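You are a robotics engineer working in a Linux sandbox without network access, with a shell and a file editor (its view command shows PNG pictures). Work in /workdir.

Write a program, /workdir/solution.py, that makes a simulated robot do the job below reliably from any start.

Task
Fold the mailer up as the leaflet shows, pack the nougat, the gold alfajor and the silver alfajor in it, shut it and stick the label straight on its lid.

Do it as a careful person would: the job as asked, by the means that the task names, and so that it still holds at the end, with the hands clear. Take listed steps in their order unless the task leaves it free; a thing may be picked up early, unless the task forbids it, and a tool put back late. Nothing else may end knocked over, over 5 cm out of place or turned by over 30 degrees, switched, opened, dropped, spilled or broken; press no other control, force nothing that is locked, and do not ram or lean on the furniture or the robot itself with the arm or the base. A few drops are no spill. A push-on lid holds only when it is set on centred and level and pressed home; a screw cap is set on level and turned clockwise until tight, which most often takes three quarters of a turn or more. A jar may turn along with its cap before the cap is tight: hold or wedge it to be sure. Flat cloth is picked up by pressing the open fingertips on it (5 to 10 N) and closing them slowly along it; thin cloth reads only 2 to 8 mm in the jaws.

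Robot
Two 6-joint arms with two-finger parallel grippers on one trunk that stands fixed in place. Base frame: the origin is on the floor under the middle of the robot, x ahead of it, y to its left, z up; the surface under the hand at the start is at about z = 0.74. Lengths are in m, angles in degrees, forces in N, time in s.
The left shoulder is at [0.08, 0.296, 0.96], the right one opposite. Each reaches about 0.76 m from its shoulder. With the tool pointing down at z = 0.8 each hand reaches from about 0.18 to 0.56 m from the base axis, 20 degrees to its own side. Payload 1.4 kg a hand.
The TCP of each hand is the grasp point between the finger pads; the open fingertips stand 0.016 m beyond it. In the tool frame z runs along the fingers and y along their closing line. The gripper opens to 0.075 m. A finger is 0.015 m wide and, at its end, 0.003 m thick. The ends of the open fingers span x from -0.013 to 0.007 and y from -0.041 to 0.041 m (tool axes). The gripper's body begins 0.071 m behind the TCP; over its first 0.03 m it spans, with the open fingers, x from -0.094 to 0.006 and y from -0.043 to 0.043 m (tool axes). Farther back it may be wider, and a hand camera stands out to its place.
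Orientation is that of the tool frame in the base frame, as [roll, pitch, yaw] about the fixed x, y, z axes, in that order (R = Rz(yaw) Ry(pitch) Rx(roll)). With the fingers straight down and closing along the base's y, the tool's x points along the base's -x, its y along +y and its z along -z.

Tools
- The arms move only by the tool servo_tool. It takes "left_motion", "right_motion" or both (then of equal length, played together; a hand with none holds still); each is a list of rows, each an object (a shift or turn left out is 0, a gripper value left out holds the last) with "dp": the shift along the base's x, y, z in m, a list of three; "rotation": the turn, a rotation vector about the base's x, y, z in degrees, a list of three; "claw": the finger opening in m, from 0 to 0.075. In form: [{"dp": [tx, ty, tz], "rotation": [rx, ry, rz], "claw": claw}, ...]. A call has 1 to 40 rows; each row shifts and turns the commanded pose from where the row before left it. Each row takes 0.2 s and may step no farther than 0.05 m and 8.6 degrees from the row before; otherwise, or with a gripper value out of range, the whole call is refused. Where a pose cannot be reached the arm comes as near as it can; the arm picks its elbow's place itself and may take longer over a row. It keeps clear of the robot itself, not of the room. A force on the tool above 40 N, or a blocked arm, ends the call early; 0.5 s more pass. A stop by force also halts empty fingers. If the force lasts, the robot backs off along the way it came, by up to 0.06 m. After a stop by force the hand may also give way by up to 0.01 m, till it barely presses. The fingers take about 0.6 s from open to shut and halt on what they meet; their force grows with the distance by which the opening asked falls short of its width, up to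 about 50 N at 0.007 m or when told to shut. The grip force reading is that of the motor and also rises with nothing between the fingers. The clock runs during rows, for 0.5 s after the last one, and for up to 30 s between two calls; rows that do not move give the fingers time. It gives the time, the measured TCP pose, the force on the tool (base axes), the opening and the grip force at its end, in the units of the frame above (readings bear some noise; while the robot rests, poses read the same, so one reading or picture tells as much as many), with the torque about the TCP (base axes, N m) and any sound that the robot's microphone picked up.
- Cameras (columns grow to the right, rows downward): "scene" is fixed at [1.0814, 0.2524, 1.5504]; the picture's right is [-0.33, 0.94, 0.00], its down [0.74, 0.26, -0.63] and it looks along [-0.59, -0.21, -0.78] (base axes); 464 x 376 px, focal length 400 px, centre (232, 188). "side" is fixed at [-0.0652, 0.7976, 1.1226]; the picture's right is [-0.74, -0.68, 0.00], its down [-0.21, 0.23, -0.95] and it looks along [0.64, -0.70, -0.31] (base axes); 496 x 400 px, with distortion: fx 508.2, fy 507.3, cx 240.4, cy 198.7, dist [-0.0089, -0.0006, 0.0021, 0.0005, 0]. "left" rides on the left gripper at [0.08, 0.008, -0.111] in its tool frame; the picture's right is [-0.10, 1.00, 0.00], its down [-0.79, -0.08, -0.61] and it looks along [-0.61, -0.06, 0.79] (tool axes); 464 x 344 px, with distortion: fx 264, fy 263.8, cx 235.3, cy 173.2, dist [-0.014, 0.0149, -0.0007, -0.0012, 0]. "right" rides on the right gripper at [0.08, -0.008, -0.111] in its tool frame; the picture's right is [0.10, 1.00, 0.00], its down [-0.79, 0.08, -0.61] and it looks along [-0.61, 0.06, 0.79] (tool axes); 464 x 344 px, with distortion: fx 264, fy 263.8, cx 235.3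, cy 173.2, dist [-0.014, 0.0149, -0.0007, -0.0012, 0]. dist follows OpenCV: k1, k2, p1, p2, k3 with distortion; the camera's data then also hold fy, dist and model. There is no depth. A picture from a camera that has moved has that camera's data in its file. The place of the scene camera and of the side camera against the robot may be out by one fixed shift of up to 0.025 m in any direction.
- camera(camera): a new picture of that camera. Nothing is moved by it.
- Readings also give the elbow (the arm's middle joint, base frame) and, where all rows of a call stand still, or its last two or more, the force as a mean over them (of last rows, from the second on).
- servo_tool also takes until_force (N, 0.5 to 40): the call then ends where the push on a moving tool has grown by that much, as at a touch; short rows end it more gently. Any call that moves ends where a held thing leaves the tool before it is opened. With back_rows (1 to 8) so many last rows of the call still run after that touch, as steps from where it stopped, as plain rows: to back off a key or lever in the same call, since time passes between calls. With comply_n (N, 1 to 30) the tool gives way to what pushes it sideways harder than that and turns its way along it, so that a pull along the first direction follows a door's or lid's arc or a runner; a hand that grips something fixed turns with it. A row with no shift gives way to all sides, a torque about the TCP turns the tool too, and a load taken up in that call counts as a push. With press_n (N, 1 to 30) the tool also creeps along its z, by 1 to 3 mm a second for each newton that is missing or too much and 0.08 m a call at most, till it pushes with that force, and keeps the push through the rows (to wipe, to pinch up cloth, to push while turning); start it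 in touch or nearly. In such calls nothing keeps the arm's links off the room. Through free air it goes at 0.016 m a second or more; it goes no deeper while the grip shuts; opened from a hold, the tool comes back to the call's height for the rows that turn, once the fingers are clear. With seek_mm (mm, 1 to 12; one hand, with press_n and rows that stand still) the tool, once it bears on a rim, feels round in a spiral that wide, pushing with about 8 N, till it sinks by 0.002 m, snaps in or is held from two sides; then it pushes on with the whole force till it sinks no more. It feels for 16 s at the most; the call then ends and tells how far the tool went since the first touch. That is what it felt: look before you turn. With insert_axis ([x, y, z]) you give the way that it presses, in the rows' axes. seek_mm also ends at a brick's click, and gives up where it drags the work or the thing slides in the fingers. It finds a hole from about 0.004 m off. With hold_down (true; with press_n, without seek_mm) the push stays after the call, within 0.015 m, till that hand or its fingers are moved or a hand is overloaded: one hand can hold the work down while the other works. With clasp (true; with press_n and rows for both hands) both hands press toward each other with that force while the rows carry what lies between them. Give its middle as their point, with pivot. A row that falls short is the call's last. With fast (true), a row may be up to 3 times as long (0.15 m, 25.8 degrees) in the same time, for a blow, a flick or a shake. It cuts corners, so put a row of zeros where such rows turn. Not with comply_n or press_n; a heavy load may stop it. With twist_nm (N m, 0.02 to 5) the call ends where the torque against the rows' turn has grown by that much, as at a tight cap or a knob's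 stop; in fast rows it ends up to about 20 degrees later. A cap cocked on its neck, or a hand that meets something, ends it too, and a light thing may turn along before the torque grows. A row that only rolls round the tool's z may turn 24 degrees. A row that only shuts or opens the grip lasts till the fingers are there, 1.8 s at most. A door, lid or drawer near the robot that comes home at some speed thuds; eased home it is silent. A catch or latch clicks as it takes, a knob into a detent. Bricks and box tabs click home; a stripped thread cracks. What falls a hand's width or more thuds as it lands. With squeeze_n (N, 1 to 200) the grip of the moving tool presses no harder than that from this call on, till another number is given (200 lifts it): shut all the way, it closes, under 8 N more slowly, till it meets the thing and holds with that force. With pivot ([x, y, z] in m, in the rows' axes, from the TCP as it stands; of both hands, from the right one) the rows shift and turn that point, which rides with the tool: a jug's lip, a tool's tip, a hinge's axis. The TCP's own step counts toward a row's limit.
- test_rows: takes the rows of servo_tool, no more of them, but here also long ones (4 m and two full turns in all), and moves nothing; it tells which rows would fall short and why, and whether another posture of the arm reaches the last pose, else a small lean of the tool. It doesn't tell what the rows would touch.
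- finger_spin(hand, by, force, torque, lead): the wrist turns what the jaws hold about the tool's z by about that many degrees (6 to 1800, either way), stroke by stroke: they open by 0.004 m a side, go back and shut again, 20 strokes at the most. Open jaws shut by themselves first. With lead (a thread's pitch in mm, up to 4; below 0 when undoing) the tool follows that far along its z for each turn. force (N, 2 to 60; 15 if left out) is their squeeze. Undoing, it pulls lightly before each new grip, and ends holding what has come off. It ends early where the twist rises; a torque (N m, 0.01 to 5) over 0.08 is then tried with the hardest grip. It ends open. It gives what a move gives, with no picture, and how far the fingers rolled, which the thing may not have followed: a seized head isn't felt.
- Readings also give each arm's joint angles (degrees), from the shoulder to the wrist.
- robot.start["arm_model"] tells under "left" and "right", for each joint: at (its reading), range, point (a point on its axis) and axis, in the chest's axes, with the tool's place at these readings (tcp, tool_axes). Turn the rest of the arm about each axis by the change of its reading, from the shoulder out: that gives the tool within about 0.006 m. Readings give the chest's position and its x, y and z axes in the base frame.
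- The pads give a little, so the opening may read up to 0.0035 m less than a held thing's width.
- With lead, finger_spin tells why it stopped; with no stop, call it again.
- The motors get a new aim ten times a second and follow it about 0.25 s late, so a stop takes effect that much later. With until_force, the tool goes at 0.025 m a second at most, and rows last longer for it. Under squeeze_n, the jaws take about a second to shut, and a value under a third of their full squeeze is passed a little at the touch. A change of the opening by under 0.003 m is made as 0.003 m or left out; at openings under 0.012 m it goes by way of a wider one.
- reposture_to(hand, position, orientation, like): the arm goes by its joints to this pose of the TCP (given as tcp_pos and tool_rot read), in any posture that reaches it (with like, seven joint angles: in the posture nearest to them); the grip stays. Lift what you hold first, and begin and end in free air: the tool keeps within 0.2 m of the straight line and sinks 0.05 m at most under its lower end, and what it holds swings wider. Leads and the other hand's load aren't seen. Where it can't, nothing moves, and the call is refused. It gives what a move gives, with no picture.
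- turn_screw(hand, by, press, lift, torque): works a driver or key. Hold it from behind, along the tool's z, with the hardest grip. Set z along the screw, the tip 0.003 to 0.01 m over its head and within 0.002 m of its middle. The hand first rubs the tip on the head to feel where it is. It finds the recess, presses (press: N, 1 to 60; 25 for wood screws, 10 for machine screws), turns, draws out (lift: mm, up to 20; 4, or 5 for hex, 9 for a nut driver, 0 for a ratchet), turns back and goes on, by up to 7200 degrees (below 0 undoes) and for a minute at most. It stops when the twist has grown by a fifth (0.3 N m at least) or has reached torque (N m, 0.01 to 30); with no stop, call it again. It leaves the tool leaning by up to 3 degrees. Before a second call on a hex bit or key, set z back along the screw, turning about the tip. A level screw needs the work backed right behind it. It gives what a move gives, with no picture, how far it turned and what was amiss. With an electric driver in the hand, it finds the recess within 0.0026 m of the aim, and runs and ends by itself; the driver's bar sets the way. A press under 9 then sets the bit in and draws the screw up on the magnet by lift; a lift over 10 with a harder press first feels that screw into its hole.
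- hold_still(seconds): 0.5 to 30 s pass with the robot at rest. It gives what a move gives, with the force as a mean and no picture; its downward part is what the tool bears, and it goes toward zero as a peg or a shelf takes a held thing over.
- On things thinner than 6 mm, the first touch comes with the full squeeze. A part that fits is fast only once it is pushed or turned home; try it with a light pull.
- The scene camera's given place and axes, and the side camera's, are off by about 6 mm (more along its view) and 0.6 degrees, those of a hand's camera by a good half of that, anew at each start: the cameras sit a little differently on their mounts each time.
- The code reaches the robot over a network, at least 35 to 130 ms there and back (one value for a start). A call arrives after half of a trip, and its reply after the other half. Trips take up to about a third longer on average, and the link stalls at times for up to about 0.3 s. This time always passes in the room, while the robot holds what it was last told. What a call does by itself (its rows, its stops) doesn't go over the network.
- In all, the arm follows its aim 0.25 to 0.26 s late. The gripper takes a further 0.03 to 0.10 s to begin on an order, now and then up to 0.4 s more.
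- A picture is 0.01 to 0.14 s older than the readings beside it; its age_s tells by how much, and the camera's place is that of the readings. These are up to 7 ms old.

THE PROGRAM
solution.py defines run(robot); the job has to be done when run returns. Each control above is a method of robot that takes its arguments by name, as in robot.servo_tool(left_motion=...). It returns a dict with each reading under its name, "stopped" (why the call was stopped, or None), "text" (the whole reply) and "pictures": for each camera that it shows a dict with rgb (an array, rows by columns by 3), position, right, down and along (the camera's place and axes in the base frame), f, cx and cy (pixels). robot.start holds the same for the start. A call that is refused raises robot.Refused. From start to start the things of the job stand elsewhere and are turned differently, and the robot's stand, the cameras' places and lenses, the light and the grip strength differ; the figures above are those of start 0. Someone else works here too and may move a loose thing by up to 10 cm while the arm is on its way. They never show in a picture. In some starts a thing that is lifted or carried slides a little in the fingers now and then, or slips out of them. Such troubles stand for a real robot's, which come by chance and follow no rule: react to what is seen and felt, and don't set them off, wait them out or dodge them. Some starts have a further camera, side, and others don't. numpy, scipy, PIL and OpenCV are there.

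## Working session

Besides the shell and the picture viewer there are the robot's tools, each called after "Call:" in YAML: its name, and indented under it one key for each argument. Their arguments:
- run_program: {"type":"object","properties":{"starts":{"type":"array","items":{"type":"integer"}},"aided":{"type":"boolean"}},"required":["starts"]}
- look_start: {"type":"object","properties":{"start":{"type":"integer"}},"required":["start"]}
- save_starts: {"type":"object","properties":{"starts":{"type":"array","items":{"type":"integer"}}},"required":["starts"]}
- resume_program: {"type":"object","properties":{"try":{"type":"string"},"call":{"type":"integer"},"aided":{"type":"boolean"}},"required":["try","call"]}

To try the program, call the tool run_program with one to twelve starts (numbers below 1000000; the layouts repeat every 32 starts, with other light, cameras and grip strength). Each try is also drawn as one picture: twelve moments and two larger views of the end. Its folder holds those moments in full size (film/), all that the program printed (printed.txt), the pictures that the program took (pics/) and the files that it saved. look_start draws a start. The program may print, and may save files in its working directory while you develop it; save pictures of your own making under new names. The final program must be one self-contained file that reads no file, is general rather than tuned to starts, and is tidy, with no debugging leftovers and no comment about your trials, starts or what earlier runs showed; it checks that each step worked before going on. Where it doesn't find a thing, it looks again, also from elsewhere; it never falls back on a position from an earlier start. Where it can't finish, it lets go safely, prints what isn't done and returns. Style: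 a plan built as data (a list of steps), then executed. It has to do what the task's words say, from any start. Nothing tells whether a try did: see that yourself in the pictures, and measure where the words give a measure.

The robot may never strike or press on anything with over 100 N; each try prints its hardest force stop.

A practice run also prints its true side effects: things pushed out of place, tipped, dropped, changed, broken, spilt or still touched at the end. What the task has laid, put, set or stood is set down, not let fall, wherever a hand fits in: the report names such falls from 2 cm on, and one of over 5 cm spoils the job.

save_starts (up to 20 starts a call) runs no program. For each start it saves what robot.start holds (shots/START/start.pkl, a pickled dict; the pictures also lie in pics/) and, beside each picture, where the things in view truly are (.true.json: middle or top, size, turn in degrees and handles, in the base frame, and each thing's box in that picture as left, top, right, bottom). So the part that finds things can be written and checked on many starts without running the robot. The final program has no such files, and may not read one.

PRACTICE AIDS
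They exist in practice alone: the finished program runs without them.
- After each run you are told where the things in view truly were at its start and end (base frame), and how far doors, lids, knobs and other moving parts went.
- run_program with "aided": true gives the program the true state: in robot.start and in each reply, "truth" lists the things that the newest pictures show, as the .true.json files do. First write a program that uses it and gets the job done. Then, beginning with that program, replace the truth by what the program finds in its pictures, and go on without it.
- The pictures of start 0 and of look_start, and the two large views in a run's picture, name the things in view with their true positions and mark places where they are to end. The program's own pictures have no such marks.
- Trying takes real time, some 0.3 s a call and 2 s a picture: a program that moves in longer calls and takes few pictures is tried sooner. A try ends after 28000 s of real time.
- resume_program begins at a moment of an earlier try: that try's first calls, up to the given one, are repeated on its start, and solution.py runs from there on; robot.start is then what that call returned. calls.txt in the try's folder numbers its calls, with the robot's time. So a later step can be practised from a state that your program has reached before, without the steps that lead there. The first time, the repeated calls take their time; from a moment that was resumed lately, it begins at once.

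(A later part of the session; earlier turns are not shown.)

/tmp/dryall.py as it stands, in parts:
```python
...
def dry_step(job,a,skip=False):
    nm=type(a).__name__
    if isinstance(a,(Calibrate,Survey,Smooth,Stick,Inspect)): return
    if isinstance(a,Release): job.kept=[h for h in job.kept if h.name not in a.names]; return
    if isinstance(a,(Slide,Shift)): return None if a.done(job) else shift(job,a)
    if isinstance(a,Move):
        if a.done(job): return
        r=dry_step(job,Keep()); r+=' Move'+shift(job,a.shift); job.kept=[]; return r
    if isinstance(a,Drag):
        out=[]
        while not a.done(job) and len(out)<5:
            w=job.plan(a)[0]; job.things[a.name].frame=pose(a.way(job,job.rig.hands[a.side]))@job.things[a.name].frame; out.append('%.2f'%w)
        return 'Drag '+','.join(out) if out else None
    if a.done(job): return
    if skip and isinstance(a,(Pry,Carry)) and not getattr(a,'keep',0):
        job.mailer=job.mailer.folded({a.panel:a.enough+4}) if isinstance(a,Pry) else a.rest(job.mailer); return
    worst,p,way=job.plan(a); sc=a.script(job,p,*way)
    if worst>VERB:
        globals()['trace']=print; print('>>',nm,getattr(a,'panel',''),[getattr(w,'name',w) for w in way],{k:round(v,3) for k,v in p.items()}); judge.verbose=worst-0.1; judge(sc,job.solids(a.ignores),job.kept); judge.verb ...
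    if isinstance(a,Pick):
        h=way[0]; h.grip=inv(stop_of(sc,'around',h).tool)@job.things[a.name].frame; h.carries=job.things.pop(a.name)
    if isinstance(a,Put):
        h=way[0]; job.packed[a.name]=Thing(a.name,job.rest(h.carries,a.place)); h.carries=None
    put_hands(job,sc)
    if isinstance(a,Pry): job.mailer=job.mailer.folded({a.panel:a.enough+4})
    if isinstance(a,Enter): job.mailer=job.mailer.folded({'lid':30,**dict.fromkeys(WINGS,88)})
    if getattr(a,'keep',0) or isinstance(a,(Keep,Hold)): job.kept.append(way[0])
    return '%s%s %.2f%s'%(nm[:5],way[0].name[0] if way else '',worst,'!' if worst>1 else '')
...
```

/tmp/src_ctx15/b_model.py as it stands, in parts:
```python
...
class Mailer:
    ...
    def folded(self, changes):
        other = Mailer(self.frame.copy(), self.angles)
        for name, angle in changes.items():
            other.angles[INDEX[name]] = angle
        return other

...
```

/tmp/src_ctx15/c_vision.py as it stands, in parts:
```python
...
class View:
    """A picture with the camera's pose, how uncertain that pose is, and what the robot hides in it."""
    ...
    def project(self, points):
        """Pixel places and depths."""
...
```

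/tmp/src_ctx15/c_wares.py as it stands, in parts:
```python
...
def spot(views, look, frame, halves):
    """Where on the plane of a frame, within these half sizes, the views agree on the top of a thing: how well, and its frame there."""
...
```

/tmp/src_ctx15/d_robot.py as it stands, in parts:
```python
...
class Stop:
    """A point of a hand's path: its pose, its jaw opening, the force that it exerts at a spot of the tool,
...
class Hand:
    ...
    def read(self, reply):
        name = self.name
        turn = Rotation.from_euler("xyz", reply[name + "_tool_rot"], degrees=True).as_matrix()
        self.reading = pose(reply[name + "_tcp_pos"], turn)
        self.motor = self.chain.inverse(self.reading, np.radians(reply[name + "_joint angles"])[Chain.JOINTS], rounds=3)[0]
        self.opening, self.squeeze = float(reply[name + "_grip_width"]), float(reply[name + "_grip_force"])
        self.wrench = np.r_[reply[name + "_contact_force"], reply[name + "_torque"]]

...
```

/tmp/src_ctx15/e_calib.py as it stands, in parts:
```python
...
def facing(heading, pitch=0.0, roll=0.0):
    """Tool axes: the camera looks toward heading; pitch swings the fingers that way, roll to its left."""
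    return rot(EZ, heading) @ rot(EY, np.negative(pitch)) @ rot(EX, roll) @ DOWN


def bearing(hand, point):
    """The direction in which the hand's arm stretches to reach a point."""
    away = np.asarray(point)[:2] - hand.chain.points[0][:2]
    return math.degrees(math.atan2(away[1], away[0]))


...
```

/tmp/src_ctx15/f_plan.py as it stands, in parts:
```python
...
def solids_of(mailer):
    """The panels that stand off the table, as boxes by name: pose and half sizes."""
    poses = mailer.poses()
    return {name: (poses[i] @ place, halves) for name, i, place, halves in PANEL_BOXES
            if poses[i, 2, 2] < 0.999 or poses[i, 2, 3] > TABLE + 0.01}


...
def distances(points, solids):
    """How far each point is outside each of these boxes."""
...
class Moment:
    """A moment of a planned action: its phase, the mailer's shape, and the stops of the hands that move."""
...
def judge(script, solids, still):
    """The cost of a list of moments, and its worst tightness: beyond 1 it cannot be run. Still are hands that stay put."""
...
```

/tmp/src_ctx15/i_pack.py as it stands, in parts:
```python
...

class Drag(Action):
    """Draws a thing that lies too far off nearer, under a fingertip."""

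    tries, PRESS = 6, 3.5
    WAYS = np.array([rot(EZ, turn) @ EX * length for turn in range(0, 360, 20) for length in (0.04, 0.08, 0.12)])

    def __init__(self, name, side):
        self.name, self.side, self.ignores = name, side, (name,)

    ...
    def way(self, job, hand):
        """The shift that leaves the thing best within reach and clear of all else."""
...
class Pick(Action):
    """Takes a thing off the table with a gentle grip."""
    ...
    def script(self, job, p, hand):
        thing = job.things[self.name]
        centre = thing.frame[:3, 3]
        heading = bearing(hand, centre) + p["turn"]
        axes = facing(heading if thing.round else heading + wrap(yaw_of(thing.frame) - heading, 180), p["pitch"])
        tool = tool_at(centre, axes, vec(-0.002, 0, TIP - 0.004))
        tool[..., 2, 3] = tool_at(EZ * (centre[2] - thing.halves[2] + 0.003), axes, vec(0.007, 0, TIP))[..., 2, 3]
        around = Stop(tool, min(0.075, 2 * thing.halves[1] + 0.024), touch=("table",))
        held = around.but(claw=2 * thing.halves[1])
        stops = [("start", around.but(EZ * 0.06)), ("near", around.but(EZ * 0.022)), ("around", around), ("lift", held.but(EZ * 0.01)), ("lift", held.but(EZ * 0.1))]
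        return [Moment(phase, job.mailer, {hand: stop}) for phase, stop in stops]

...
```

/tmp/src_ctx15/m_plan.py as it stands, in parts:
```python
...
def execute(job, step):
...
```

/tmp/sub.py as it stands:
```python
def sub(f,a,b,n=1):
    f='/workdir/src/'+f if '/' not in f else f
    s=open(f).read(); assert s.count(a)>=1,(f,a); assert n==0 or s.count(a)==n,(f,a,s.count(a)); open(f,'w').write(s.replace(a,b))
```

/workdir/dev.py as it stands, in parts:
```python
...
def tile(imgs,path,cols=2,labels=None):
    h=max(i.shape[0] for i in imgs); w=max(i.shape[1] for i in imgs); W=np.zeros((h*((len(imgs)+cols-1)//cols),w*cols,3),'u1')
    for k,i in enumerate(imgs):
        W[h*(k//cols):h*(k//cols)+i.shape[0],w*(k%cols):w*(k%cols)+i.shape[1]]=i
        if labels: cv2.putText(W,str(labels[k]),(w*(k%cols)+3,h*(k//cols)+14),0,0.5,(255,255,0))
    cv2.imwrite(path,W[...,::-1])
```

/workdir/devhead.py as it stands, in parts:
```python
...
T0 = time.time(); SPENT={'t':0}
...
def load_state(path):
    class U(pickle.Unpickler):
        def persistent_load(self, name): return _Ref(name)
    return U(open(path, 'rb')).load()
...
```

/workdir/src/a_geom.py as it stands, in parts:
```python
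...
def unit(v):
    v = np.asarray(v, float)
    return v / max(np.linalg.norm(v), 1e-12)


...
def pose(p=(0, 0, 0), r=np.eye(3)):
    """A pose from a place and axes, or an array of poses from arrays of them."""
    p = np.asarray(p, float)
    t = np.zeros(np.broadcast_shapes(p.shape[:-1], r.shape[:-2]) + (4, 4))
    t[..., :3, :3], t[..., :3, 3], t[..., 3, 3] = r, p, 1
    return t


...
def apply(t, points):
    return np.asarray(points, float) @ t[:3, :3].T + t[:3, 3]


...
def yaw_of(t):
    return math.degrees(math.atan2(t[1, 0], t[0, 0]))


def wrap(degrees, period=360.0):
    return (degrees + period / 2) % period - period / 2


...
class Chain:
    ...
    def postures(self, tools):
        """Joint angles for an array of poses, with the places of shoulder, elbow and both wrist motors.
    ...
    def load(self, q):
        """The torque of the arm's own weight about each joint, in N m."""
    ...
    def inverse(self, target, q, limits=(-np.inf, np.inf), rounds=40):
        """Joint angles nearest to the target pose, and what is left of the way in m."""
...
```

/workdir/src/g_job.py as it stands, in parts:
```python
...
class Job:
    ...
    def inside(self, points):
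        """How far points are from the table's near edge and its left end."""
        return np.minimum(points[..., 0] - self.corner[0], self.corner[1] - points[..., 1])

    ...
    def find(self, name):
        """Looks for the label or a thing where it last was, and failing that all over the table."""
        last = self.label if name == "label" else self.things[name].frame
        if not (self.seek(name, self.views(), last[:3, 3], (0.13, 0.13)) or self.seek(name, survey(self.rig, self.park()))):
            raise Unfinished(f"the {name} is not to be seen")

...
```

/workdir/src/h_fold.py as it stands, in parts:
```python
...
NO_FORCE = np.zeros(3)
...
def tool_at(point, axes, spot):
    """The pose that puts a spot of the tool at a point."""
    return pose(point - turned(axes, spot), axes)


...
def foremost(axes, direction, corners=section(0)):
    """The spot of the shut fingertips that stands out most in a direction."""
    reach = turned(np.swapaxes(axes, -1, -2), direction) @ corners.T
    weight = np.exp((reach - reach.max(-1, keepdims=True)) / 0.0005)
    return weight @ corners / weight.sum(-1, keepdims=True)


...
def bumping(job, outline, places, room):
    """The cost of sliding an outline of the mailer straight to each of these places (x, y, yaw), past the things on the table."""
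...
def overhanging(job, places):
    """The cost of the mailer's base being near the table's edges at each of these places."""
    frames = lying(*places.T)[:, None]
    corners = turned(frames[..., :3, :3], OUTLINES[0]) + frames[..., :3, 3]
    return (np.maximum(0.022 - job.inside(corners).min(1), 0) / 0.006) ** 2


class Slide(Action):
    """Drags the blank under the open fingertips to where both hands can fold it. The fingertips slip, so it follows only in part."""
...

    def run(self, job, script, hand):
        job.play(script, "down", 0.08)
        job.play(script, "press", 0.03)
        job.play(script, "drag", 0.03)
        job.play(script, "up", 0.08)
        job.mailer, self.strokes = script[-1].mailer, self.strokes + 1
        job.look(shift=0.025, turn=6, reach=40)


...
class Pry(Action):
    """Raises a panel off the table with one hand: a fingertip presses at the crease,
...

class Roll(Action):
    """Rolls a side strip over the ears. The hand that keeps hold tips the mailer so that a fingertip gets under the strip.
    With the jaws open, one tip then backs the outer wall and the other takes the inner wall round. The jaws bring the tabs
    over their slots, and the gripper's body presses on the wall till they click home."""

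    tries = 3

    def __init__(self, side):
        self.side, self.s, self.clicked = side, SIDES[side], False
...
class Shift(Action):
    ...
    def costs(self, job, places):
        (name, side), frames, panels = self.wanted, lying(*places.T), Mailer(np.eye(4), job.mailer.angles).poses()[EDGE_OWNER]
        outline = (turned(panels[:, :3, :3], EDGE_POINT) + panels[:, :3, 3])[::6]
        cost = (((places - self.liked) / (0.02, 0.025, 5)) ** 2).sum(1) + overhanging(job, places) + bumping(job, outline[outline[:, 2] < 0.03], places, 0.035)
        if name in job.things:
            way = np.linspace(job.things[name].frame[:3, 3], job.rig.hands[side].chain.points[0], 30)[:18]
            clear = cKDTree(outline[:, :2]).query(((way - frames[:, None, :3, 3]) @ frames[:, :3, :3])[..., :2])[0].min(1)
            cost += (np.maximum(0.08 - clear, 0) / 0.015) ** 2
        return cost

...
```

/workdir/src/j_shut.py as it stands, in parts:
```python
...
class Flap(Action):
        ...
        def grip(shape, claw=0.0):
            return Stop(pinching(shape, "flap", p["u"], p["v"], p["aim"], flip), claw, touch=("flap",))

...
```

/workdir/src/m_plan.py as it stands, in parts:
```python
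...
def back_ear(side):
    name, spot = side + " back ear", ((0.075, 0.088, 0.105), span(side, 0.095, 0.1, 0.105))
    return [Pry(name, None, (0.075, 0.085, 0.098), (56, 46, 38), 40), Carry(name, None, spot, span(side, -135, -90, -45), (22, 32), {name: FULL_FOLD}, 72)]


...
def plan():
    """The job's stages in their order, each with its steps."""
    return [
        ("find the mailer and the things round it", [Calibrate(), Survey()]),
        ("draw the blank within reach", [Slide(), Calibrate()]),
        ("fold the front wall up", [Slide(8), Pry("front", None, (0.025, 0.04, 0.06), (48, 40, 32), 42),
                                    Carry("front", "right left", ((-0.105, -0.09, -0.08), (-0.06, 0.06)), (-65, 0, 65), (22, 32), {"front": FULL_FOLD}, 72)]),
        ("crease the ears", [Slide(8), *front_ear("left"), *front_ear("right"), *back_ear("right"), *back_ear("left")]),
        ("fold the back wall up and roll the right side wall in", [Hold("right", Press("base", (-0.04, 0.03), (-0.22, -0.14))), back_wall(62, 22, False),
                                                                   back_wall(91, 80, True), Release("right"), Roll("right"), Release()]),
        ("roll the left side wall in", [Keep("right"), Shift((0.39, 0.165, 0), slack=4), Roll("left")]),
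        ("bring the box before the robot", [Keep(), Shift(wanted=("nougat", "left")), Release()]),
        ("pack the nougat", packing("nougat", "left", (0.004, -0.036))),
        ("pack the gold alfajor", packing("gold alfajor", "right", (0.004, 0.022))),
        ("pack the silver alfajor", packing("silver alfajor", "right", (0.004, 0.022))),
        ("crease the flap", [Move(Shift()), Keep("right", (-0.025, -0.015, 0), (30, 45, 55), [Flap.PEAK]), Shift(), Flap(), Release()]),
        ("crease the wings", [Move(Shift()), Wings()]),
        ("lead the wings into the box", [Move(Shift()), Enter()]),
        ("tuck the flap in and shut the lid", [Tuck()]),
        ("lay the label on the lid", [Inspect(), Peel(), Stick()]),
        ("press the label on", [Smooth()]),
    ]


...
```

```bash
cd /workdir; grep -n -A8 "^def bearing\|^def facing\|^def parked" src/*.py; cat > /tmp/e4.py <<'EOF'
exec(open('/tmp/sub.py').read())
s=open('/workdir/src/i_pack.py').read()
a=s.index('class Drag(Action):'); b=s.index('    def run(self, job, script, hand):')
s=s[:a]+'''def grasp(hand, thing, centre, turn, pitch):
    """The stop with the open jaws round a thing, if that lay at this centre."""
    heading = bearing(hand, centre) + turn
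    axes = facing(heading if thing.round else heading + wrap(yaw_of(thing.frame) - heading, 180), pitch)
    tool = tool_at(centre, axes, vec(-0.002, 0, TIP - 0.004))
    tool[..., 2, 3] = tool_at(EZ * (TABLE + 0.003), axes, vec(0.007, 0, TIP))[..., 2, 3]
    return Stop(tool, min(0.075, 2 * thing.halves[1] + 0.024), touch=("table",))


class Drag(Action):
    """Draws a thing that the jaws cannot get at to a better place, under a fingertip."""

    tries, PRESS = 6, 3.5
    WAYS = np.array([rot(EZ, turn) @ EX * length for turn in range(0, 360, 15) for length in (0.04, 0.08, 0.12, 0.17)])

    def __init__(self, name, side):
        self.name, self.side, self.ignores = name, side, (name,)

    def done(self, job):
        return self.name not in job.things or job.plan(Pick(self.name, self.side))[0] < 0.7

    def ways(self, job):
        """The shifts that leave the thing best within reach and clear of all else."""
        hand, thing, solids = job.rig.hands[self.side], job.things[self.name], job.solids(self.ignores)
        path = thing.frame[:3, 3] + np.multiply.outer(np.linspace(0, 1, 6), self.WAYS)
        clear = distances(path, {**solids, **solids_of(job.mailer)}).min(-1) - thing.halves[0]
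        reach = np.linalg.norm((path[-1] - hand.chain.points[0])[:, :2], axis=1)
        tight = judge([Moment("later", job.mailer, {hand: grasp(hand, thing, path[-1], np.arange(-100, 101, 20)[:, None], 31)})], solids, ())[1].min(0)
        cost = ((reach - 0.43) / 0.15) ** 2 + 6 * tight + 5 * np.linalg.norm(self.WAYS, axis=1) + (np.maximum(0.06 - job.inside(path[-1]), 0) / 0.01) ** 2
        cost += (np.maximum(0.06 - clear[-1], 0) / 0.03) ** 2 + 100 * (clear < np.minimum(clear[0], 0.015) - 0.001).any(0)
        return [(hand, way) for way in self.WAYS[np.argsort(cost)[:3]]]

    def ranges(self, job, *way):
        return {"turn": (-100, 100), "lean": (10, 35, 64)}

    def look(self, job):
        job.find(self.name)

    def script(self, job, p, hand, way):
        thing = job.things[self.name]
        top = apply(thing.frame, EZ * thing.halves[2])
        axes = rot(rot(EZ, bearing(hand, top)) @ EY, -p["lean"]) @ facing(bearing(hand, top) + p["turn"])
        down = Stop(tool_at(top, axes, foremost(axes, -EZ)), 0.0, -self.PRESS * EZ)
        pulling = down.but(force=self.PRESS * (0.5 * unit(way) - EZ))
        there = pulling.but(way)
        stops = [("start", down.but(EZ * 0.05, force=NO_FORCE)), ("near", down.but(EZ * 0.008, force=NO_FORCE)), ("press", down.but(force=NO_FORCE)),
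                 ("press", down), ("drag", pulling), ("drag", pulling.but(way / 2)), ("drag", there),
                 ("leave", there.but(force=NO_FORCE)), ("leave", there.but(EZ * 0.06, force=NO_FORCE))]
        return [Moment(phase, job.mailer, {hand: stop}) for phase, stop in stops]

    def run(self, job, script, hand, way):'''+s[b+len('    def run(self, job, script, hand):'):]
a=s.index('        centre = thing.frame[:3, 3]\n'); b=s.index('        held = around.but(claw=2')
s=s[:a]+'        around = grasp(hand, thing, thing.frame[:3, 3], p["turn"], p["pitch"])\n'+s[b:]
open('/workdir/src/i_pack.py','w').write(s)
sub('h_fold.py','''class Roll(Action):''','''class Beforehand(Action):
    """Takes steps early if the hands could not begin them after these folds."""

    def __init__(self, steps, folds):
        self.steps, self.folds = steps, folds

    def done(self, job):
        later = copy.copy(job)
        later.mailer = job.mailer.folded(self.folds)
        return self.steps[-1].done(job) or later.plan(self.steps[0])[0] < 0.9

    def perform(self, job):
        for step in self.steps:
            execute(job, step)


class Roll(Action):''')
sub('m_plan.py','''[Slide(8), Pry("front", None''','''[Slide(8), Beforehand(back_ear("right"), {"front": 80, "right front ear": 80}),
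                                    Pry("front", None''')
sub('h_fold.py','''        cost = (((places - self.liked) / (0.02, 0.025, 5)) ** 2).sum(1) + overhanging(job, places) + bumping(job, outline[outline[:, 2] < 0.03], places, 0.035)
''','''        # A label near the robot can be gripped only from the side, and laying it so takes more room.
        liked = self.liked + EX * 0.8 * max(0.4 - job.label[0, 3], 0)
        cost = (((places - liked) / (0.02, 0.025, 5)) ** 2).sum(1) + overhanging(job, places) + bumping(job, outline[outline[:, 2] < 0.03], places, 0.035)
''')
sub('/tmp/dryall.py','''w=job.plan(a)[0]; job.things[a.name].frame=pose(a.way(job,job.rig.hands[a.side]))@job.things[a.name].frame; out.append('%.2f'%w)''','''w,p,way=job.plan(a); job.things[a.name].frame=pose(way[1])@job.things[a.name].frame; out.append('%.2f%s'%(w,way[1][:2].round(2)))''')
sub('/tmp/dryall.py','''    if isinstance(a,Drag):''','''    if isinstance(a,Beforehand): return None if skip or a.done(job) else 'Early '+' '.join(dry_step(job,b) for b in a.steps)
    if isinstance(a,Drag):''')
EOF
python3 /tmp/e4.py
```

```text
src/e_calib.py:5:def facing(heading, pitch=0.0, roll=0.0):
src/e_calib.py-6-    """Tool axes: the camera looks toward heading; pitch swings the fingers that way, roll to its left."""
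src/e_calib.py-7-    return rot(EZ, heading) @ rot(EY, np.negative(pitch)) @ rot(EX, roll) @ DOWN
src/e_calib.py-8-
src/e_calib.py-9-
src/e_calib.py:10:def bearing(hand, point):
src/e_calib.py-11-    """The direction in which the hand's arm stretches to reach a point."""
src/e_calib.py-12-    away = np.asarray(point)[:2] - hand.chain.points[0][:2]
src/e_calib.py-13-    return math.degrees(math.atan2(away[1], away[0]))
src/e_calib.py-14-
src/e_calib.py-15-
src/e_calib.py-16-def leaning(hand, point, heading, lean):
src/e_calib.py-17-    """Tool axes with the fingers swung away from the arm's own shoulder."""
src/e_calib.py-18-    toward = bearing(hand, point)
--
src/e_calib.py:28:def parked(hand):
src/e_calib.py-29-    return Stop(pose((0.27, hand.side * 0.36, 0.99), facing(-hand.side * 10, 12)))
src/e_calib.py-30-
src/e_calib.py-31-
src/e_calib.py-32-# Where the left hand goes to look over the table, the right one opposite: x, y, z, heading, pitch, roll.
src/e_calib.py-33-LOOKOUTS = [(0.31, 0.19, 1.05, 80, -10, -15), (0.45, 0.22, 1.08, -50, 15, 20), (0.36, 0.37, 1.06, -70, -10, 20),
src/e_calib.py-34-            (0.37, 0.47, 1.08, -60, 0, 20), (0.31, 0.49, 1.05, -60, 0, 15)]
src/e_calib.py-35-
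src/e_calib.py-36-
```

```bash
cd /workdir; cat > /tmp/e5.py <<'EOF'
exec(open('/tmp/sub.py').read())
sub('e_calib.py','''    away = np.asarray(point)[:2] - hand.chain.points[0][:2]
    return math.degrees(math.atan2(away[1], away[0]))''','''    away = np.asarray(point) - hand.chain.points[0]
    return np.degrees(np.arctan2(away[..., 1], away[..., 0]))''')
EOF
python3 /tmp/e5.py; grep -n "bearing(" src/*.py | cut -c1-170
(OMP_NUM_THREADS=1 python3 /tmp/dryall.py all 2 23 0 4 6 8 10 12 14 16 18 20 22 24 26 28 30 > /tmp/d1.txt 2>&1 &) ; (OMP_NUM_THREADS=1 python3 /tmp/dryall.py all 3 11 1 5 7 9 13 15 17 19 21 25 27 29 31 > /tmp/d2.txt 2>&1 &) ; ls runs | tail -8; ./lg.sh 073_start168 22 31 | head -80; cat lg.sh seq.py
```

```text
src/e_calib.py:10:def bearing(hand, point):
src/e_calib.py:18:    toward = bearing(hand, point)
src/e_calib.py:54:            target = looking_at(point, leaning(hand, point, bearing(hand, point) + turn, lean + extra), height)
src/e_calib.py:58:            point = point - rot(EZ, bearing(hand, point)) @ EX * 0.006
src/h_fold.py:160:    turn = {flip: abs(wrap(yaw_of(job.mailer.frame) + crease_heading(panel, flip) - bearing(hand, job.mailer.frame[:3, 3]))) for flip in (1, -1)}
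src/i_pack.py:10:    heading = bearing(hand, centre) + turn
src/i_pack.py:49:        axes = rot(rot(EZ, bearing(hand, top)) @ EY, -p["lean"]) @ facing(bearing(hand, top) + p["turn"])
072_start158
073_start160
073_start162
073_start168
073_start173
073_start183
073_start190
074_start14
STEP 22 Drag
PLAN Pick nougat ['left'] worst 33.06 1 turn=11.6 pitch=38 call 436
  key lift ['left'] [(33.06, 2), (0.0, 0), (0.0, 0)] []
PLAN Drag nougat ['left'] worst 0.01 1 turn=100 lean=50 call 436
  seek nougat 0.61 [0.8   0.304] -1 err [6. 1.] 1
miss left 0.0068 [-4. 91. 21. 17. 88. 98.]
miss left 0.0074 [-4. 91. 21. 16. 88. 98.]
miss left 0.0074 [-4. 91. 21. 16. 88. 98.]
miss left 0.0074 [-4. 91. 21. 16. 88. 98.]
  drag    l off[-10 -4 -17] F[-0.7 0.3 -1.9] Li94 Llidw0 Lt85 noug[0.785, 0.314, 0.748] M[0.422, -0.005] -4
  seek nougat 0.70 [0.798 0.305] -1 err [6. 1.] 1
PLAN Pick nougat ['left'] worst 37.46 1 turn=-58.2 pitch=38 call 450
  key lift ['left'] [(37.46, 2), (0.0, 0), (0.0, 0)] []
PLAN Drag nougat ['left'] worst 0.00 1 turn=-100 lean=54.7 call 450
  seek nougat 0.59 [0.796 0.299] -2 err [ 4. -5.] -0
  drag    l off[-12  3 -17] F[-1.1 -0.4 -2.1] Li94 Llidw0 Lt85 noug[0.715, 0.314, 0.748] M[0.422, -0.005] -4
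  seek nougat 0.68 [0.725 0.302] -3 err [ 3. -3.] -0
PLAN Pick nougat ['left'] worst 9.22 1 turn=-56.7 pitch=38 call 463
  key lift ['left'] [(9.22, 2), (0.0, 0), (0.0, 0)] []
PLAN Drag nougat ['left'] worst 0.00 1 turn=-97 lean=35 call 463
  seek nougat 0.60 [0.722 0.304] -3 err [-0. -1.] -0
  drag    l off[-2 2 -2] F[-1.9 -0.5 -2.7] Li94 Llidw0 Lt85 noug[0.595, 0.315, 0.748] M[0.422, -0.005] -4
  seek nougat 0.66 [0.603 0.306] -2 err [ 1. -1.] 1
PLAN Pick nougat ['left'] worst 0.00 1 turn=21.5 pitch=34 call 476
STEP 23 Pick
PLAN Pick nougat ['left'] worst 0.00 1 turn=-47.9 pitch=34 call 476
  seek nougat 0.49 [0.605 0.306] -3 err [ 3. -1.] -0
  lift    l off[-4 0 -7] F[-0.2 -0.1 1.8] Li94 Llidw0 Lt85 noug[0.591, 0.316, 0.843] M[0.422, -0.005] -4
STEP 24 Put
PLAN Put nougat ['left'] worst 0.81 1 heading=0.622 pitch=36.2 roll=-10 call 486
 L err 0.7 -2.5 -0.0 Lt 90/85
  set     l off[-2 0 -2] F[ 0.4 -0.1 0.5] Li94 noug[0.423, -0.039, 0.753] M[0.422, -0.005] -4
STEP 25 Drag
PLAN Pick gold alfajor ['right'] worst 0.00 1 turn=32.3 pitch=34 call 496
STEP 26 Pick
PLAN Pick gold alfajor ['right'] worst 0.00 1 turn=54.4 pitch=34 call 496
  seek gold alfajor 0.25 [ 0.351 -0.152] 0 err [-4. -2.] 0
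  seek gold alfajor 0.57 [ 0.35  -0.157] 0 err [-4. -8.] 0
PLAN Pick gold alfajor ['right'] worst 0.00 1 turn=7.38 pitch=34 call 519
  seek gold alfajor 0.40 [ 0.349 -0.152] 0 err [-5. -3.] 0
  lift    r off[-1 -1 -2] F[-0.5 -0.  1.1] gold[0.35, -0.147, 0.846] M[0.423, -0.005] -4
STEP 27 Put
PLAN Put gold alfajor ['right'] worst 0.80 1 heading=0.386 pitch=37.5 roll=3.12 call 529
 L err 0.6 0.1 0.0 Lt 90/85 Li 90/94
  set     r off[-2 -1 -2] F[ 0.1 -0.1 0.3] Li94 Lt85 gold[0.431, 0.016, 0.753] M[0.423, -0.005] -4
STEP 28 Drag
PLAN Pick silver alfajor ['right'] worst 0.00 1 turn=92.6 pitch=34 call 539
STEP 29 Pick
PLAN Pick silver alfajor ['right'] worst 0.00 1 turn=71.4 pitch=34 call 539
  seek silver alfajor 0.61 [ 0.345 -0.241] 0 err [-5. -4.] 0
  lift    r off[ 1 -1 0] F[-0.1 0.3 0.3] silv[0.351, -0.234, 0.849] M[0.423, -0.005] -4
STEP 30 Put
PLAN Put silver alfajor ['right'] worst 0.26 1 heading=-1.84 pitch=39.1 roll=6.39 call 548
 L err 0.4 -0.1 0.1 Lt 89/85 Li 90/94
  set     r off[ 0 -1 0] F[ 0.2 0.2 -0. ] Li94 Lt85 silv[0.434, 0.016, 0.774] M[0.423, -0.005] -4
STEP 31 Keep
PLAN Keep  ['right'] worst 0.69 1 u=-0.00906 pitch=41.9 call 556
 L err 0.8 0.4 -0.2
  keep    r off[-1 1 1] F[ 0.7  0.2 -11.3] Li94 M[0.423, -0.002] -4
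#!/bin/bash
# lg.sh RUN FROMSTEP TOSTEP [all]
f=/workdir/runs/$1/log.txt
awk -v a=$2 -v b=$3 '/^STEP /{on=($2>=a && $2<=b)} on' $f | grep -v -E "^== saved|^cut short|^left \[|^right \[|^scene \[|^calibration" | { if [ -z "$4" ]; then grep -v -E "^  (down|press|near|opening|leave|ease|up|dwell|around|shut|fold|roll) "; else cat; fi; } | sed -E 's/ hold (u|v|heading|pitch|roll)=[-0-9.e]+//g; s/  look \[[^]]*\]/ L/; s/ cost [0-9.]+//; s/ (f|Lfe|Rfe|Lbe|Rbe) 8[0-5]\/(8[0-5]|\?)//g; s/ (f|Lfe|Rfe|Lbe|Rbe)8[0-5]//g; s/ Rlidw1 / /; s/, 0\.74[12]\]/]/' | cut -c1-180
import sys,cv2,glob,numpy as np,os
run=sys.argv[1]; fs=sorted(glob.glob(f'/workdir/runs/{run}/pics/*.png'))
if ':' in sys.argv[2]:
    a,b=[int(x) if x else None for x in sys.argv[2].split(':')]; fs=[f for f in fs if len(sys.argv)<4 or any(k in f.split('/')[-1] for k in sys.argv[3].split(','))][a:b]
else: fs=[f for n in sys.argv[2].split(',') for f in fs if os.path.basename(f).startswith('%03d_'%int(n))]
ims=[]
for f in fs:
    im=cv2.resize(cv2.imread(f),(464,344)); cv2.putText(im,os.path.basename(f),(3,14),0,0.5,(0,255,255)); ims.append(im)
while len(ims)%3: ims.append(ims[0]*0)
cv2.imwrite('/workdir/v/a.png',np.vstack([np.hstack(ims[i:i+3]) for i in range(0,len(ims),3)]))
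```

```bash
cd /workdir; ls runs/073_start168 | head -60 | tr '\n' ' '; ls runs/073_start168/pics | wc -l; ls runs/073_start168/pics | sed -n 300,310p; sed -n 486,496p runs/073_start168/calls.txt | cut -c1-150; cat runs/073_start168/pics/$(ls runs/073_start168/pics | grep json | sed -n 150p) | cut -c1-600; sed -n 1,60p src/c_vision.py
```

```text
calls.txt film film.png log.txt pics printed.txt solution.py state_1.pkl state_10.pkl state_11.pkl state_12.pkl state_13.pkl state_14.pkl state_15.pkl state_16.pkl state_17.pkl state_18.pkl state_19.pkl state_2.pkl state_20.pkl state_21.pkl state_22.pkl state_23.pkl state_24.pkl state_25.pkl state_26.pkl state_27.pkl state_28.pkl state_29.pkl state_3.pkl state_30.pkl state_31.pkl state_32.pkl state_33.pkl state_34.pkl state_35.pkl state_36.pkl state_37.pkl state_38.pkl state_39.pkl state_4.pkl state_40.pkl state_41.pkl state_42.pkl state_5.pkl state_6.pkl state_7.pkl state_8.pkl state_9.pkl state_rl.pkl state_rr.pkl 570
378_left.png
379_right.json
379_right.png
385_scene.json
385_scene.png
386_left.json
386_left.png
387_right.json
387_right.png
391_scene.json
391_scene.png
486 1033.3 s servo_tool
487 1040.6 s servo_tool
488 1040.7 s camera
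489 1040.8 s camera
490 1040.9 s camera
491 1044.2 s servo_tool
492 1045.2 s servo_tool
493 1046.3 s servo_tool
494 1048.0 s servo_tool
495 1049.4 s servo_tool
496 1052.7 s servo_tool
{"position": [0.4283, 0.2865, 0.9604], "right": [-0.0299, 0.9884, -0.1491], "down": [0.8438, 0.1049, 0.5262], "along": [0.5358, -0.11, -0.8371], "f": 264.0, "cx": 235.3, "cy": 173.2, "fy": 263.8, "dist": [-0.014, 0.0149, -0.0007, -0.0012, 0], "model": "radial", "age_s": 0.033}


# ---------------------------------------------------------------- pictures

def box_corners(xs, ys, zs):
    return [(x, y, z) for x in xs for y in ys for z in zs]


# A finger's cross sections in the tool frame: z, least x, greatest x, thickness.
FINGER_SECTIONS = [(0.016, -0.007, 0.007, 0.003), (-0.011, -0.028, 0.007, 0.007), (-0.045, -0.056, 0.008, 0.020),
                   (-0.064, -0.098, 0.008, 0.024), (-0.080, -0.098, 0.008, 0.024)]


def gripper_pieces(opening):
    """Convex pieces of a gripper in its tool frame; the last two are the camera and its boom."""
    pieces = []
    for s in (1, -1):
        rings = [box_corners((back, front), (s * opening / 2, s * (opening / 2 + thick)), (z,))
                 for z, back, front, thick in FINGER_SECTIONS]
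        pieces += [a + b for a, b in zip(rings, rings[1:])]
    pieces.append(box_corners((-0.096, 0.007), (-0.043, 0.043), (-0.071, -0.098)))
    pieces.append(box_corners((-0.096, -0.014), (-0.030, 0.030), (-0.098, -0.200)))
    pieces.append(box_corners((-0.014, 0.085), (-0.013, 0.013), (-0.118, -0.138)))
    pieces.append(box_corners((0.078, 0.112), (-0.022, 0.022), (-0.102, -0.136)))
    return [np.array(p) for p in pieces]


def sample(image, xy):
    """Bilinear samples of an image at an array (rows, columns, 2) of pixel places."""
    return cv2.remap(image, xy.astype(np.float32), None, cv2.INTER_LINEAR, borderMode=cv2.BORDER_REPLICATE)


CARD_GREEN = 0.53


class View:
    """A picture with the camera's pose, how uncertain that pose is, and what the robot hides in it."""

    def __init__(self, picture):
        self.rgb = picture["rgb"].astype(np.float32)
        self.height, self.width = self.rgb.shape[:2]
        self.focal = vec(picture["f"], picture.get("fy", picture["f"]))
        self.centre = vec(picture["cx"], picture["cy"])
        self.dist = np.array(picture.get("dist", np.zeros(5)), float)
        u, _, vt = np.linalg.svd(np.array([picture["right"], picture["down"], picture["along"]]).T)
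        self.given = pose(picture["position"], u @ vt)
        self.expect(self.given, np.diag([0.015] * 3 + [0.012] * 3) ** 2)
        smooth = cv2.GaussianBlur(self.rgb, (0, 0), 0.7)
        self.green = np.log((smooth[..., 1] + 8) / (smooth[..., 0] + 8))
        self.judge_by(CARD_GREEN)
        self.hidden = np.zeros((self.height, self.width), np.uint8)

    def expect(self, camera, covariance):
        self.prior, self.pose, self.covariance = camera, camera.copy(), covariance

    def judge_by(self, card_green):
        """Sets the teal to be about 1 on the card, 0 on grey things and below 0 on wood."""
        self.teal = 1 + (self.green - np.float32(card_green)) / np.float32(0.5)

    def project(self, points):
```

```bash
cd /workdir; cat > /tmp/inhand.py <<'EOF'
exec(open('/workdir/dev.py').read())
import re
def picture(path):
    d=json.load(open(path[:-4]+'.json')); d['rgb']=cv2.imread(path)[...,::-1].copy(); return d
ims=[];labs=[]
for run in sorted(glob.glob('/workdir/runs/07[34]_start*')):
  for k in (24,27,30):
    f=run+'/state_%d.pkl'%k
    if not os.path.exists(f): continue
    d=load_state(f); job=d['obj']; hand=next((h for h in job.rig.hands.values() if h.carries),None)
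    if hand is None: continue
    pics=[p for p in sorted(glob.glob(run+'/pics/*_%s.png'%hand.name)) if int(os.path.basename(p)[:3])>d['n']]
    if not pics: continue
    pic=picture(pics[0]); name=hand.carries.name
    # the hand as it stood for that picture
    given=View(pic).given; reading=given@inv(hand.nominal_mount); hand.motor=hand.chain.inverse(reading,hand.chain.postures(reading)[0])[0]
    t=d['truth'][name]; T0=load_state(f)['obj']; h0=T0.rig.hands[hand.name]
    true=inv(h0.tool()@h0.grip)@job.to_mine@pose(t['centre'],rot(EZ,t['yaw']))
    view=job.rig.view(hand.name,pic); top=hand.tool()@hand.grip@pose(EZ*hand.carries.halves[2])
    t0=time.time(); score,found=spot([view],LOOKS[name]._replace(turns=(0,)),top,(0.02,0.012))
    g=inv(top)@found
    print(run[-8:],name[:6],'%.2f'%score,'found',(g[:2,3]*1e3).round(1),'truth',(true[:3,3]*1e3).round(1),'%.1fs'%(time.time()-t0))
    img=view.rgb.astype('u1').copy()
    for F,c in ((top,(255,0,255)),(found,(0,255,0))):
        px,_=view.project(apply(F,np.c_[LOOKS[name].outline,0*LOOKS[name].outline[:,0]])); cv2.polylines(img,[np.round(px).astype(np.int32)],True,c,1)
    ims.append(img[60:,100:380]); labs.append(run[-3:]+name[:4])
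tile(ims,'/workdir/v/a.png',5,labs)
EOF
python3 /tmp/inhand.py; cat /tmp/d1.txt /tmp/d2.txt
```

```text
start162 nougat 0.08 found [-43.  14.] truth [-0.7 -0.9  0.7] 0.3s
start162 gold a 0.00 found [-80. -72.] truth [-3.   0.7  0.4] 0.2s
start168 nougat 0.08 found [-30. -16.] truth [-2.7  1.3 -0. ] 0.3s
start168 gold a 0.00 found [-80. -72.] truth [3.7 2.  1.3] 0.2s
start168 silver 0.11 found [10. -3.] truth [3.9 4.2 0.8] 0.2s
start173 nougat 0.00 found [-80. -72.] truth [-15.7   4.7  -2.1] 0.4s
start173 gold a 0.00 found [-80. -72.] truth [5.5 1.7 1. ] 0.3s
start173 silver 0.06 found [-8.  0.] truth [ 6.9 -0.6  0.7] 0.2s
```

View /workdir/v/a.png

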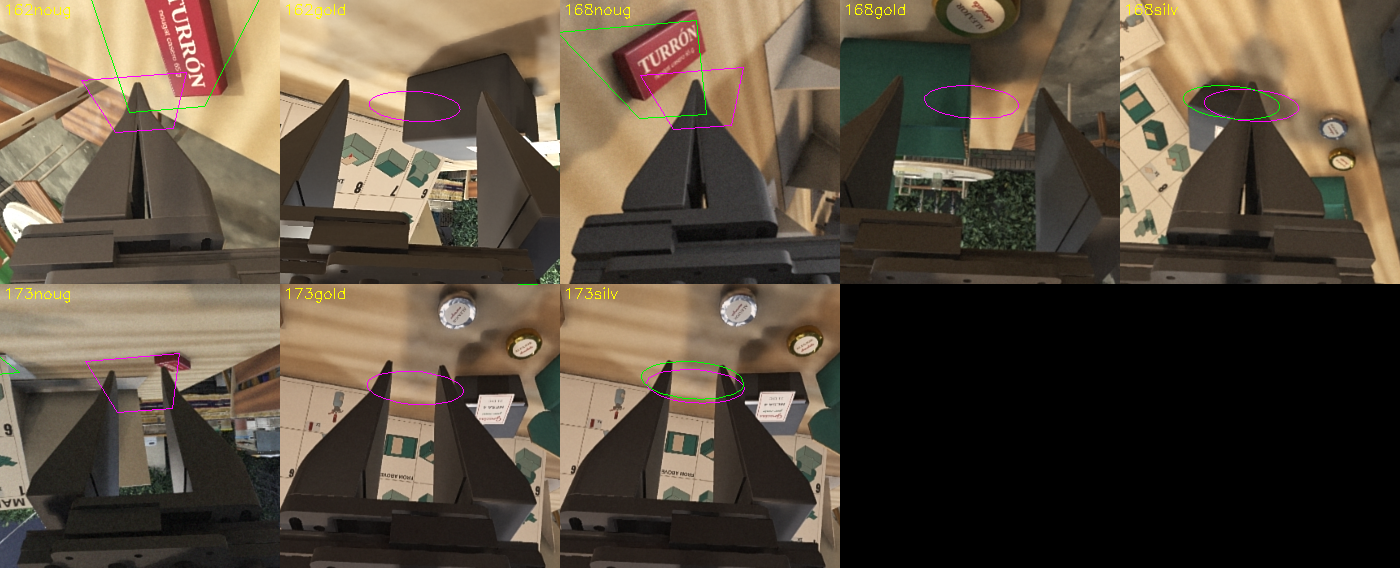

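```bash
cd /workdir; python3 - <<'EOF'
s=open('/tmp/inhand.py').read()
a=s.index("    pics=[p for"); b=s.index("    # the hand as")
s=s[:a]+'''    calls=[int(l.split()[0]) for l in open(run+'/calls.txt') if l.strip().endswith('camera')]
    allp=sorted((p for p in glob.glob(run+'/pics/*.png') if not os.path.basename(p).startswith('000')),key=lambda p:int(os.path.basename(p).split('_')[0]))
    assert len(allp)==len(calls),(len(allp),len(calls))
    pics=[p for p,c in zip(allp,calls) if c>d['n']][:3]
    if not pics: continue
    P={os.path.basename(p)[:-4].split('_')[1]:picture(p) for p in pics}; name=hand.carries.name
    for h in job.rig.hands.values():
        reading=View(P[h.name]).given@inv(h.nominal_mount); h.motor=h.chain.inverse(reading,h.chain.postures(reading)[0])[0]
    t=d['truth'][name]; T0=load_state(f)['obj']; h0=T0.rig.hands[hand.name]
    true=inv(h0.tool()@h0.grip)@job.to_mine@pose(t['centre'],rot(EZ,t['yaw']))
    top=hand.tool()@hand.grip@pose(EZ*hand.carries.halves[2]); out=''
    for cam in ('scene',hand.name):
        view=job.rig.view(cam,P[cam])
        score,found=spot([view],LOOKS[name]._replace(turns=(0,)),top,(0.02,0.012))
        g=inv(top)@found; out+=' %s %.2f %s'%(cam,score,(g[:2,3]*1e3).round(1))
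        img=view.rgb.astype('u1').copy(); z=4 if cam=='scene' else 1; c0=view.project(top[None,:3,3])[0][0].astype(int); r=140//z
        img=cv2.resize(cv2.getRectSubPix(img,(2*r,2*r),tuple(map(float,c0))),None,fx=z,fy=z,interpolation=cv2.INTER_CUBIC)
        for F,c in ((top,(255,0,255)),(found,(0,255,0))):
            px,_=view.project(apply(F,np.c_[LOOKS[name].outline,0*LOOKS[name].outline[:,0]])); cv2.polylines(img,[np.round((px-c0+r)*z).astype(np.int32)],True,c,1)
        ims.append(img); labs.append(run[-3:]+name[:4])
    print(run[-8:],name[:6],out,'truth',(true[:3,3]*1e3).round(1))
tile(ims,'/workdir/v/a.png',4,labs)
'''
open('/tmp/inhand.py','w').write(s)
EOF
python3 /tmp/inhand.py
```

```text
start162 nougat  scene 0.00 [-80. -72.] left 0.13 [1. 1.] truth [-0.7 -0.9  0.7]
start162 gold a  scene 0.00 [-80. -72.] right 0.00 [-80. -72.] truth [-3.   0.7  0.4]
start168 nougat  scene 0.00 [-80. -72.] left 0.09 [-30.  -5.] truth [-2.7  1.3 -0. ]
start168 gold a  scene 0.00 [ 4.7 13.6] right 0.31 [-3. -2.] truth [3.7 2.  1.3]
start168 silver  scene 0.05 [-74.4 -91.7] right 0.29 [ -2. -10.] truth [3.9 4.2 0.8]
start173 nougat  scene 0.00 [-80. -72.] left 0.19 [-3.  1.] truth [-15.7   4.7  -2.1]
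start173 gold a  scene 0.00 [-80. -72.] right 0.00 [-80. -72.] truth [5.5 1.7 1. ]
start173 silver  scene 0.00 [-80. -72.] right 0.25 [-8.  3.] truth [ 6.9 -0.6  0.7]
```

View /workdir/v/a.png

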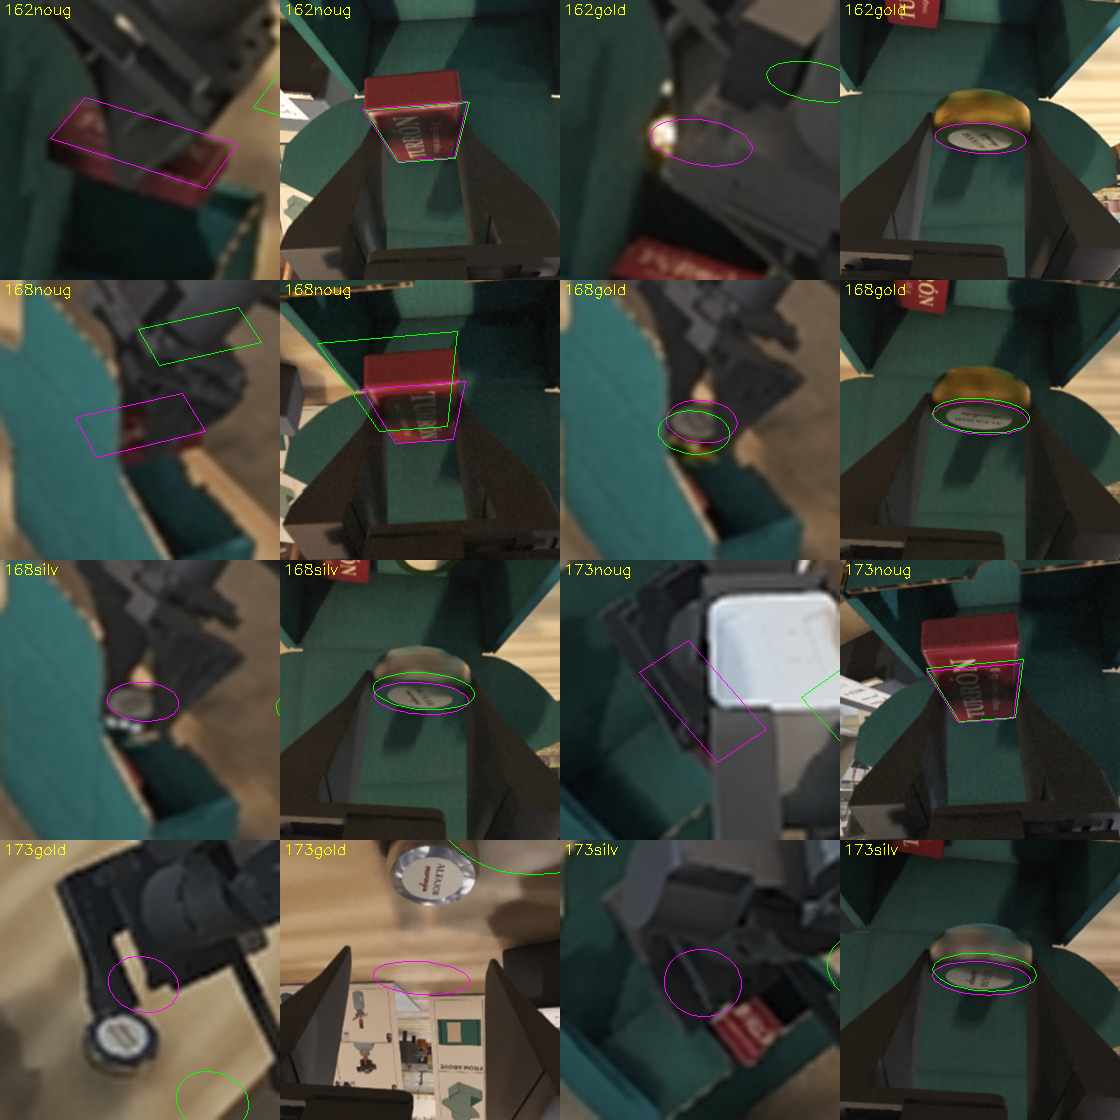

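```bash
sleep 420; cat /tmp/d1.txt /tmp/d2.txt | sed -E 's/np.float64//g; s/ (Pry|Carry|Hold|Pick|Put|Keep)[lr] 0\.[0-7][0-9]//g'
```

```text
L 2 Slide(0.42 0.18 0) Rollr 0.97 Rolll 0.82 Shift(0.43 0.02 -4) Drag 0.00[-0.17  0.  ] Drag 0.54[-0.   -0.17] Flapl 0.38 Wings 0.40 Enter 0.60 Tuckl 0.61 Peelr 0.20
>> Peel  ['right', 1, 0] {'aim': (11.788), 'dip': (29.984), 'v': (-0.013), 'slope': (17.141), 'heading': (-1.833), 'pitch': (14.26), 'roll': (-15.714)}
  key start ['right'] [(0.23, 2), (1.7, 0), (0.0, 0)] []
L 23 Slide(0.35 0.07 -4) Carryl 0.90 Rollr 1.01! Shift(0.42 0.16 -1) Rolll 0.82 Shift(0.45 0.00 -4) Flapl 0.25 Wings 1.02! Enter 0.85 Tuckl 0.61 Peelr 1.70!
L 0 Slide(0.39 0.20 0) Rollr 0.86 Rolll 0.86 Shift(0.43 0.07 -4) Drag 0.00[-0.16 -0.04] Shift(0.42 0.01 -4) Flapl 0.57 Wings 0.29 Enter 0.56 Tuckl 0.60 Peelr 0.27
L 4 Slide(0.38 0.18 0) Rollr 0.86 Rolll 0.86 Shift(0.42 0.01 -4) Flapl 0.57 Wings 0.47 Enter 0.59 Tuckl 0.60 Peelr 0.20
L 6 Slide(0.39 0.20 0) Rollr 0.86 Rolll 0.86 Shift(0.44 0.04 -4) Drag 0.00[-0.16  0.04] Putr 0.80 Shift(0.42 0.01 -4) Flapl 0.57 Wings 0.63 Enter 0.81 Tuckl 0.61 Peelr 0.18
L 8 Slide(0.39 0.18 0) Rollr 0.86 Rolll 0.82 Shift(0.42 0.01 -4) Drag 0.00[-0.17  0.  ] Flapl 0.57 Wings 0.29 Enter 0.56 Tuckl 0.60 Peelr 0.25
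>> Roll  ['right', 22] {'low u': (0.009), 'u': (0.025), 'low pitch': (17.673), 'pitch': (47.0), 'low roll': (58.347), 'roll': (44.081)}
  key shut ['right'] [(0.0, 0), (0.0, 0), (0.73, 14), (1.25, 26), (0.04, 39)] ['r:right inner', 'l:left front ear']
  key down ['right'] [(0.0, 0), (0.0, 0), (0.82, 19), (1.25, 26), (0.06, 39)] ['r:right outer', 'l:left front ear']
  key leave ['right'] [(0.0, 0), (0.0, 0), (0.41, 34), (1.25, 26), (0.06, 39)] ['l:left front ear']
  key leave ['right'] [(0.0, 0), (0.0, 0), (0.46, 34), (1.25, 26), (0.0, 0)] ['l:left front ear']
L 3 Slide(0.43 0.07 -8) Early Carryl 0.91 Carryl 0.85 Carryl 1.04! Rollr 1.25! Shift(0.42 0.16 -1) Rolll 0.82 Shift(0.43 0.01 -4) Flapl 0.36 Wings 0.26 Enter 0.49 Tuckl 0.61 Peelr 0.21
L 11 Slide(0.38 0.08 -12) Rollr 0.96 Shift(0.39 0.16 -1) Rolll 0.86 Shift(0.42 0.01 -4) Drag 0.00[ 0.03 -0.02],0.00[0.01 0.04] Drag 1.06[0.12 0.03] Putr 0.80 Flapl 0.56 Wings 0.75 Enter 0.83 Tuckl 0.61 Peelr 0.57
L 1 Slide(0.39 0.13 -4) Rollr 0.86 Rolll 0.98 Shift(0.42 0.01 -4) Drag 0.00[-0.08  0.  ] MoveShift(0.42 0.05 -4) Shift(0.42 0.01 -4) Flapl 0.57 Wings 0.28 Enter 0.57 Tuckl 0.60 Peelr 0.23
L 5 Slide(0.39 0.18 0) Rollr 0.86 Rolll 0.82 Shift(0.43 0.04 -1) Drag 0.00[-0.17  0.  ] Flapl 0.69 Wings 0.44 Enter 0.83 Tuckl 0.62 Peelr 0.25
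L 7 Slide(0.39 0.18 0) Rollr 0.86 Rolll 0.82 Shift(0.42 0.01 -4) Putl 0.80 Flapl 0.57 Wings 0.29 Enter 0.56 Tuckl 0.60 Peelr 0.24
L 9 Slide(0.39 0.18 0) Rollr 0.82 Rolll 0.86 Shift(0.42 0.01 -4) Drag 0.00[-0.17  0.  ] MoveShift(0.40 0.08 -4) MoveShift(0.42 0.01 -4) Flapl 0.56 Wings 0.28 Enter 0.55 Tuckl 0.60 Peelr 0.29
```

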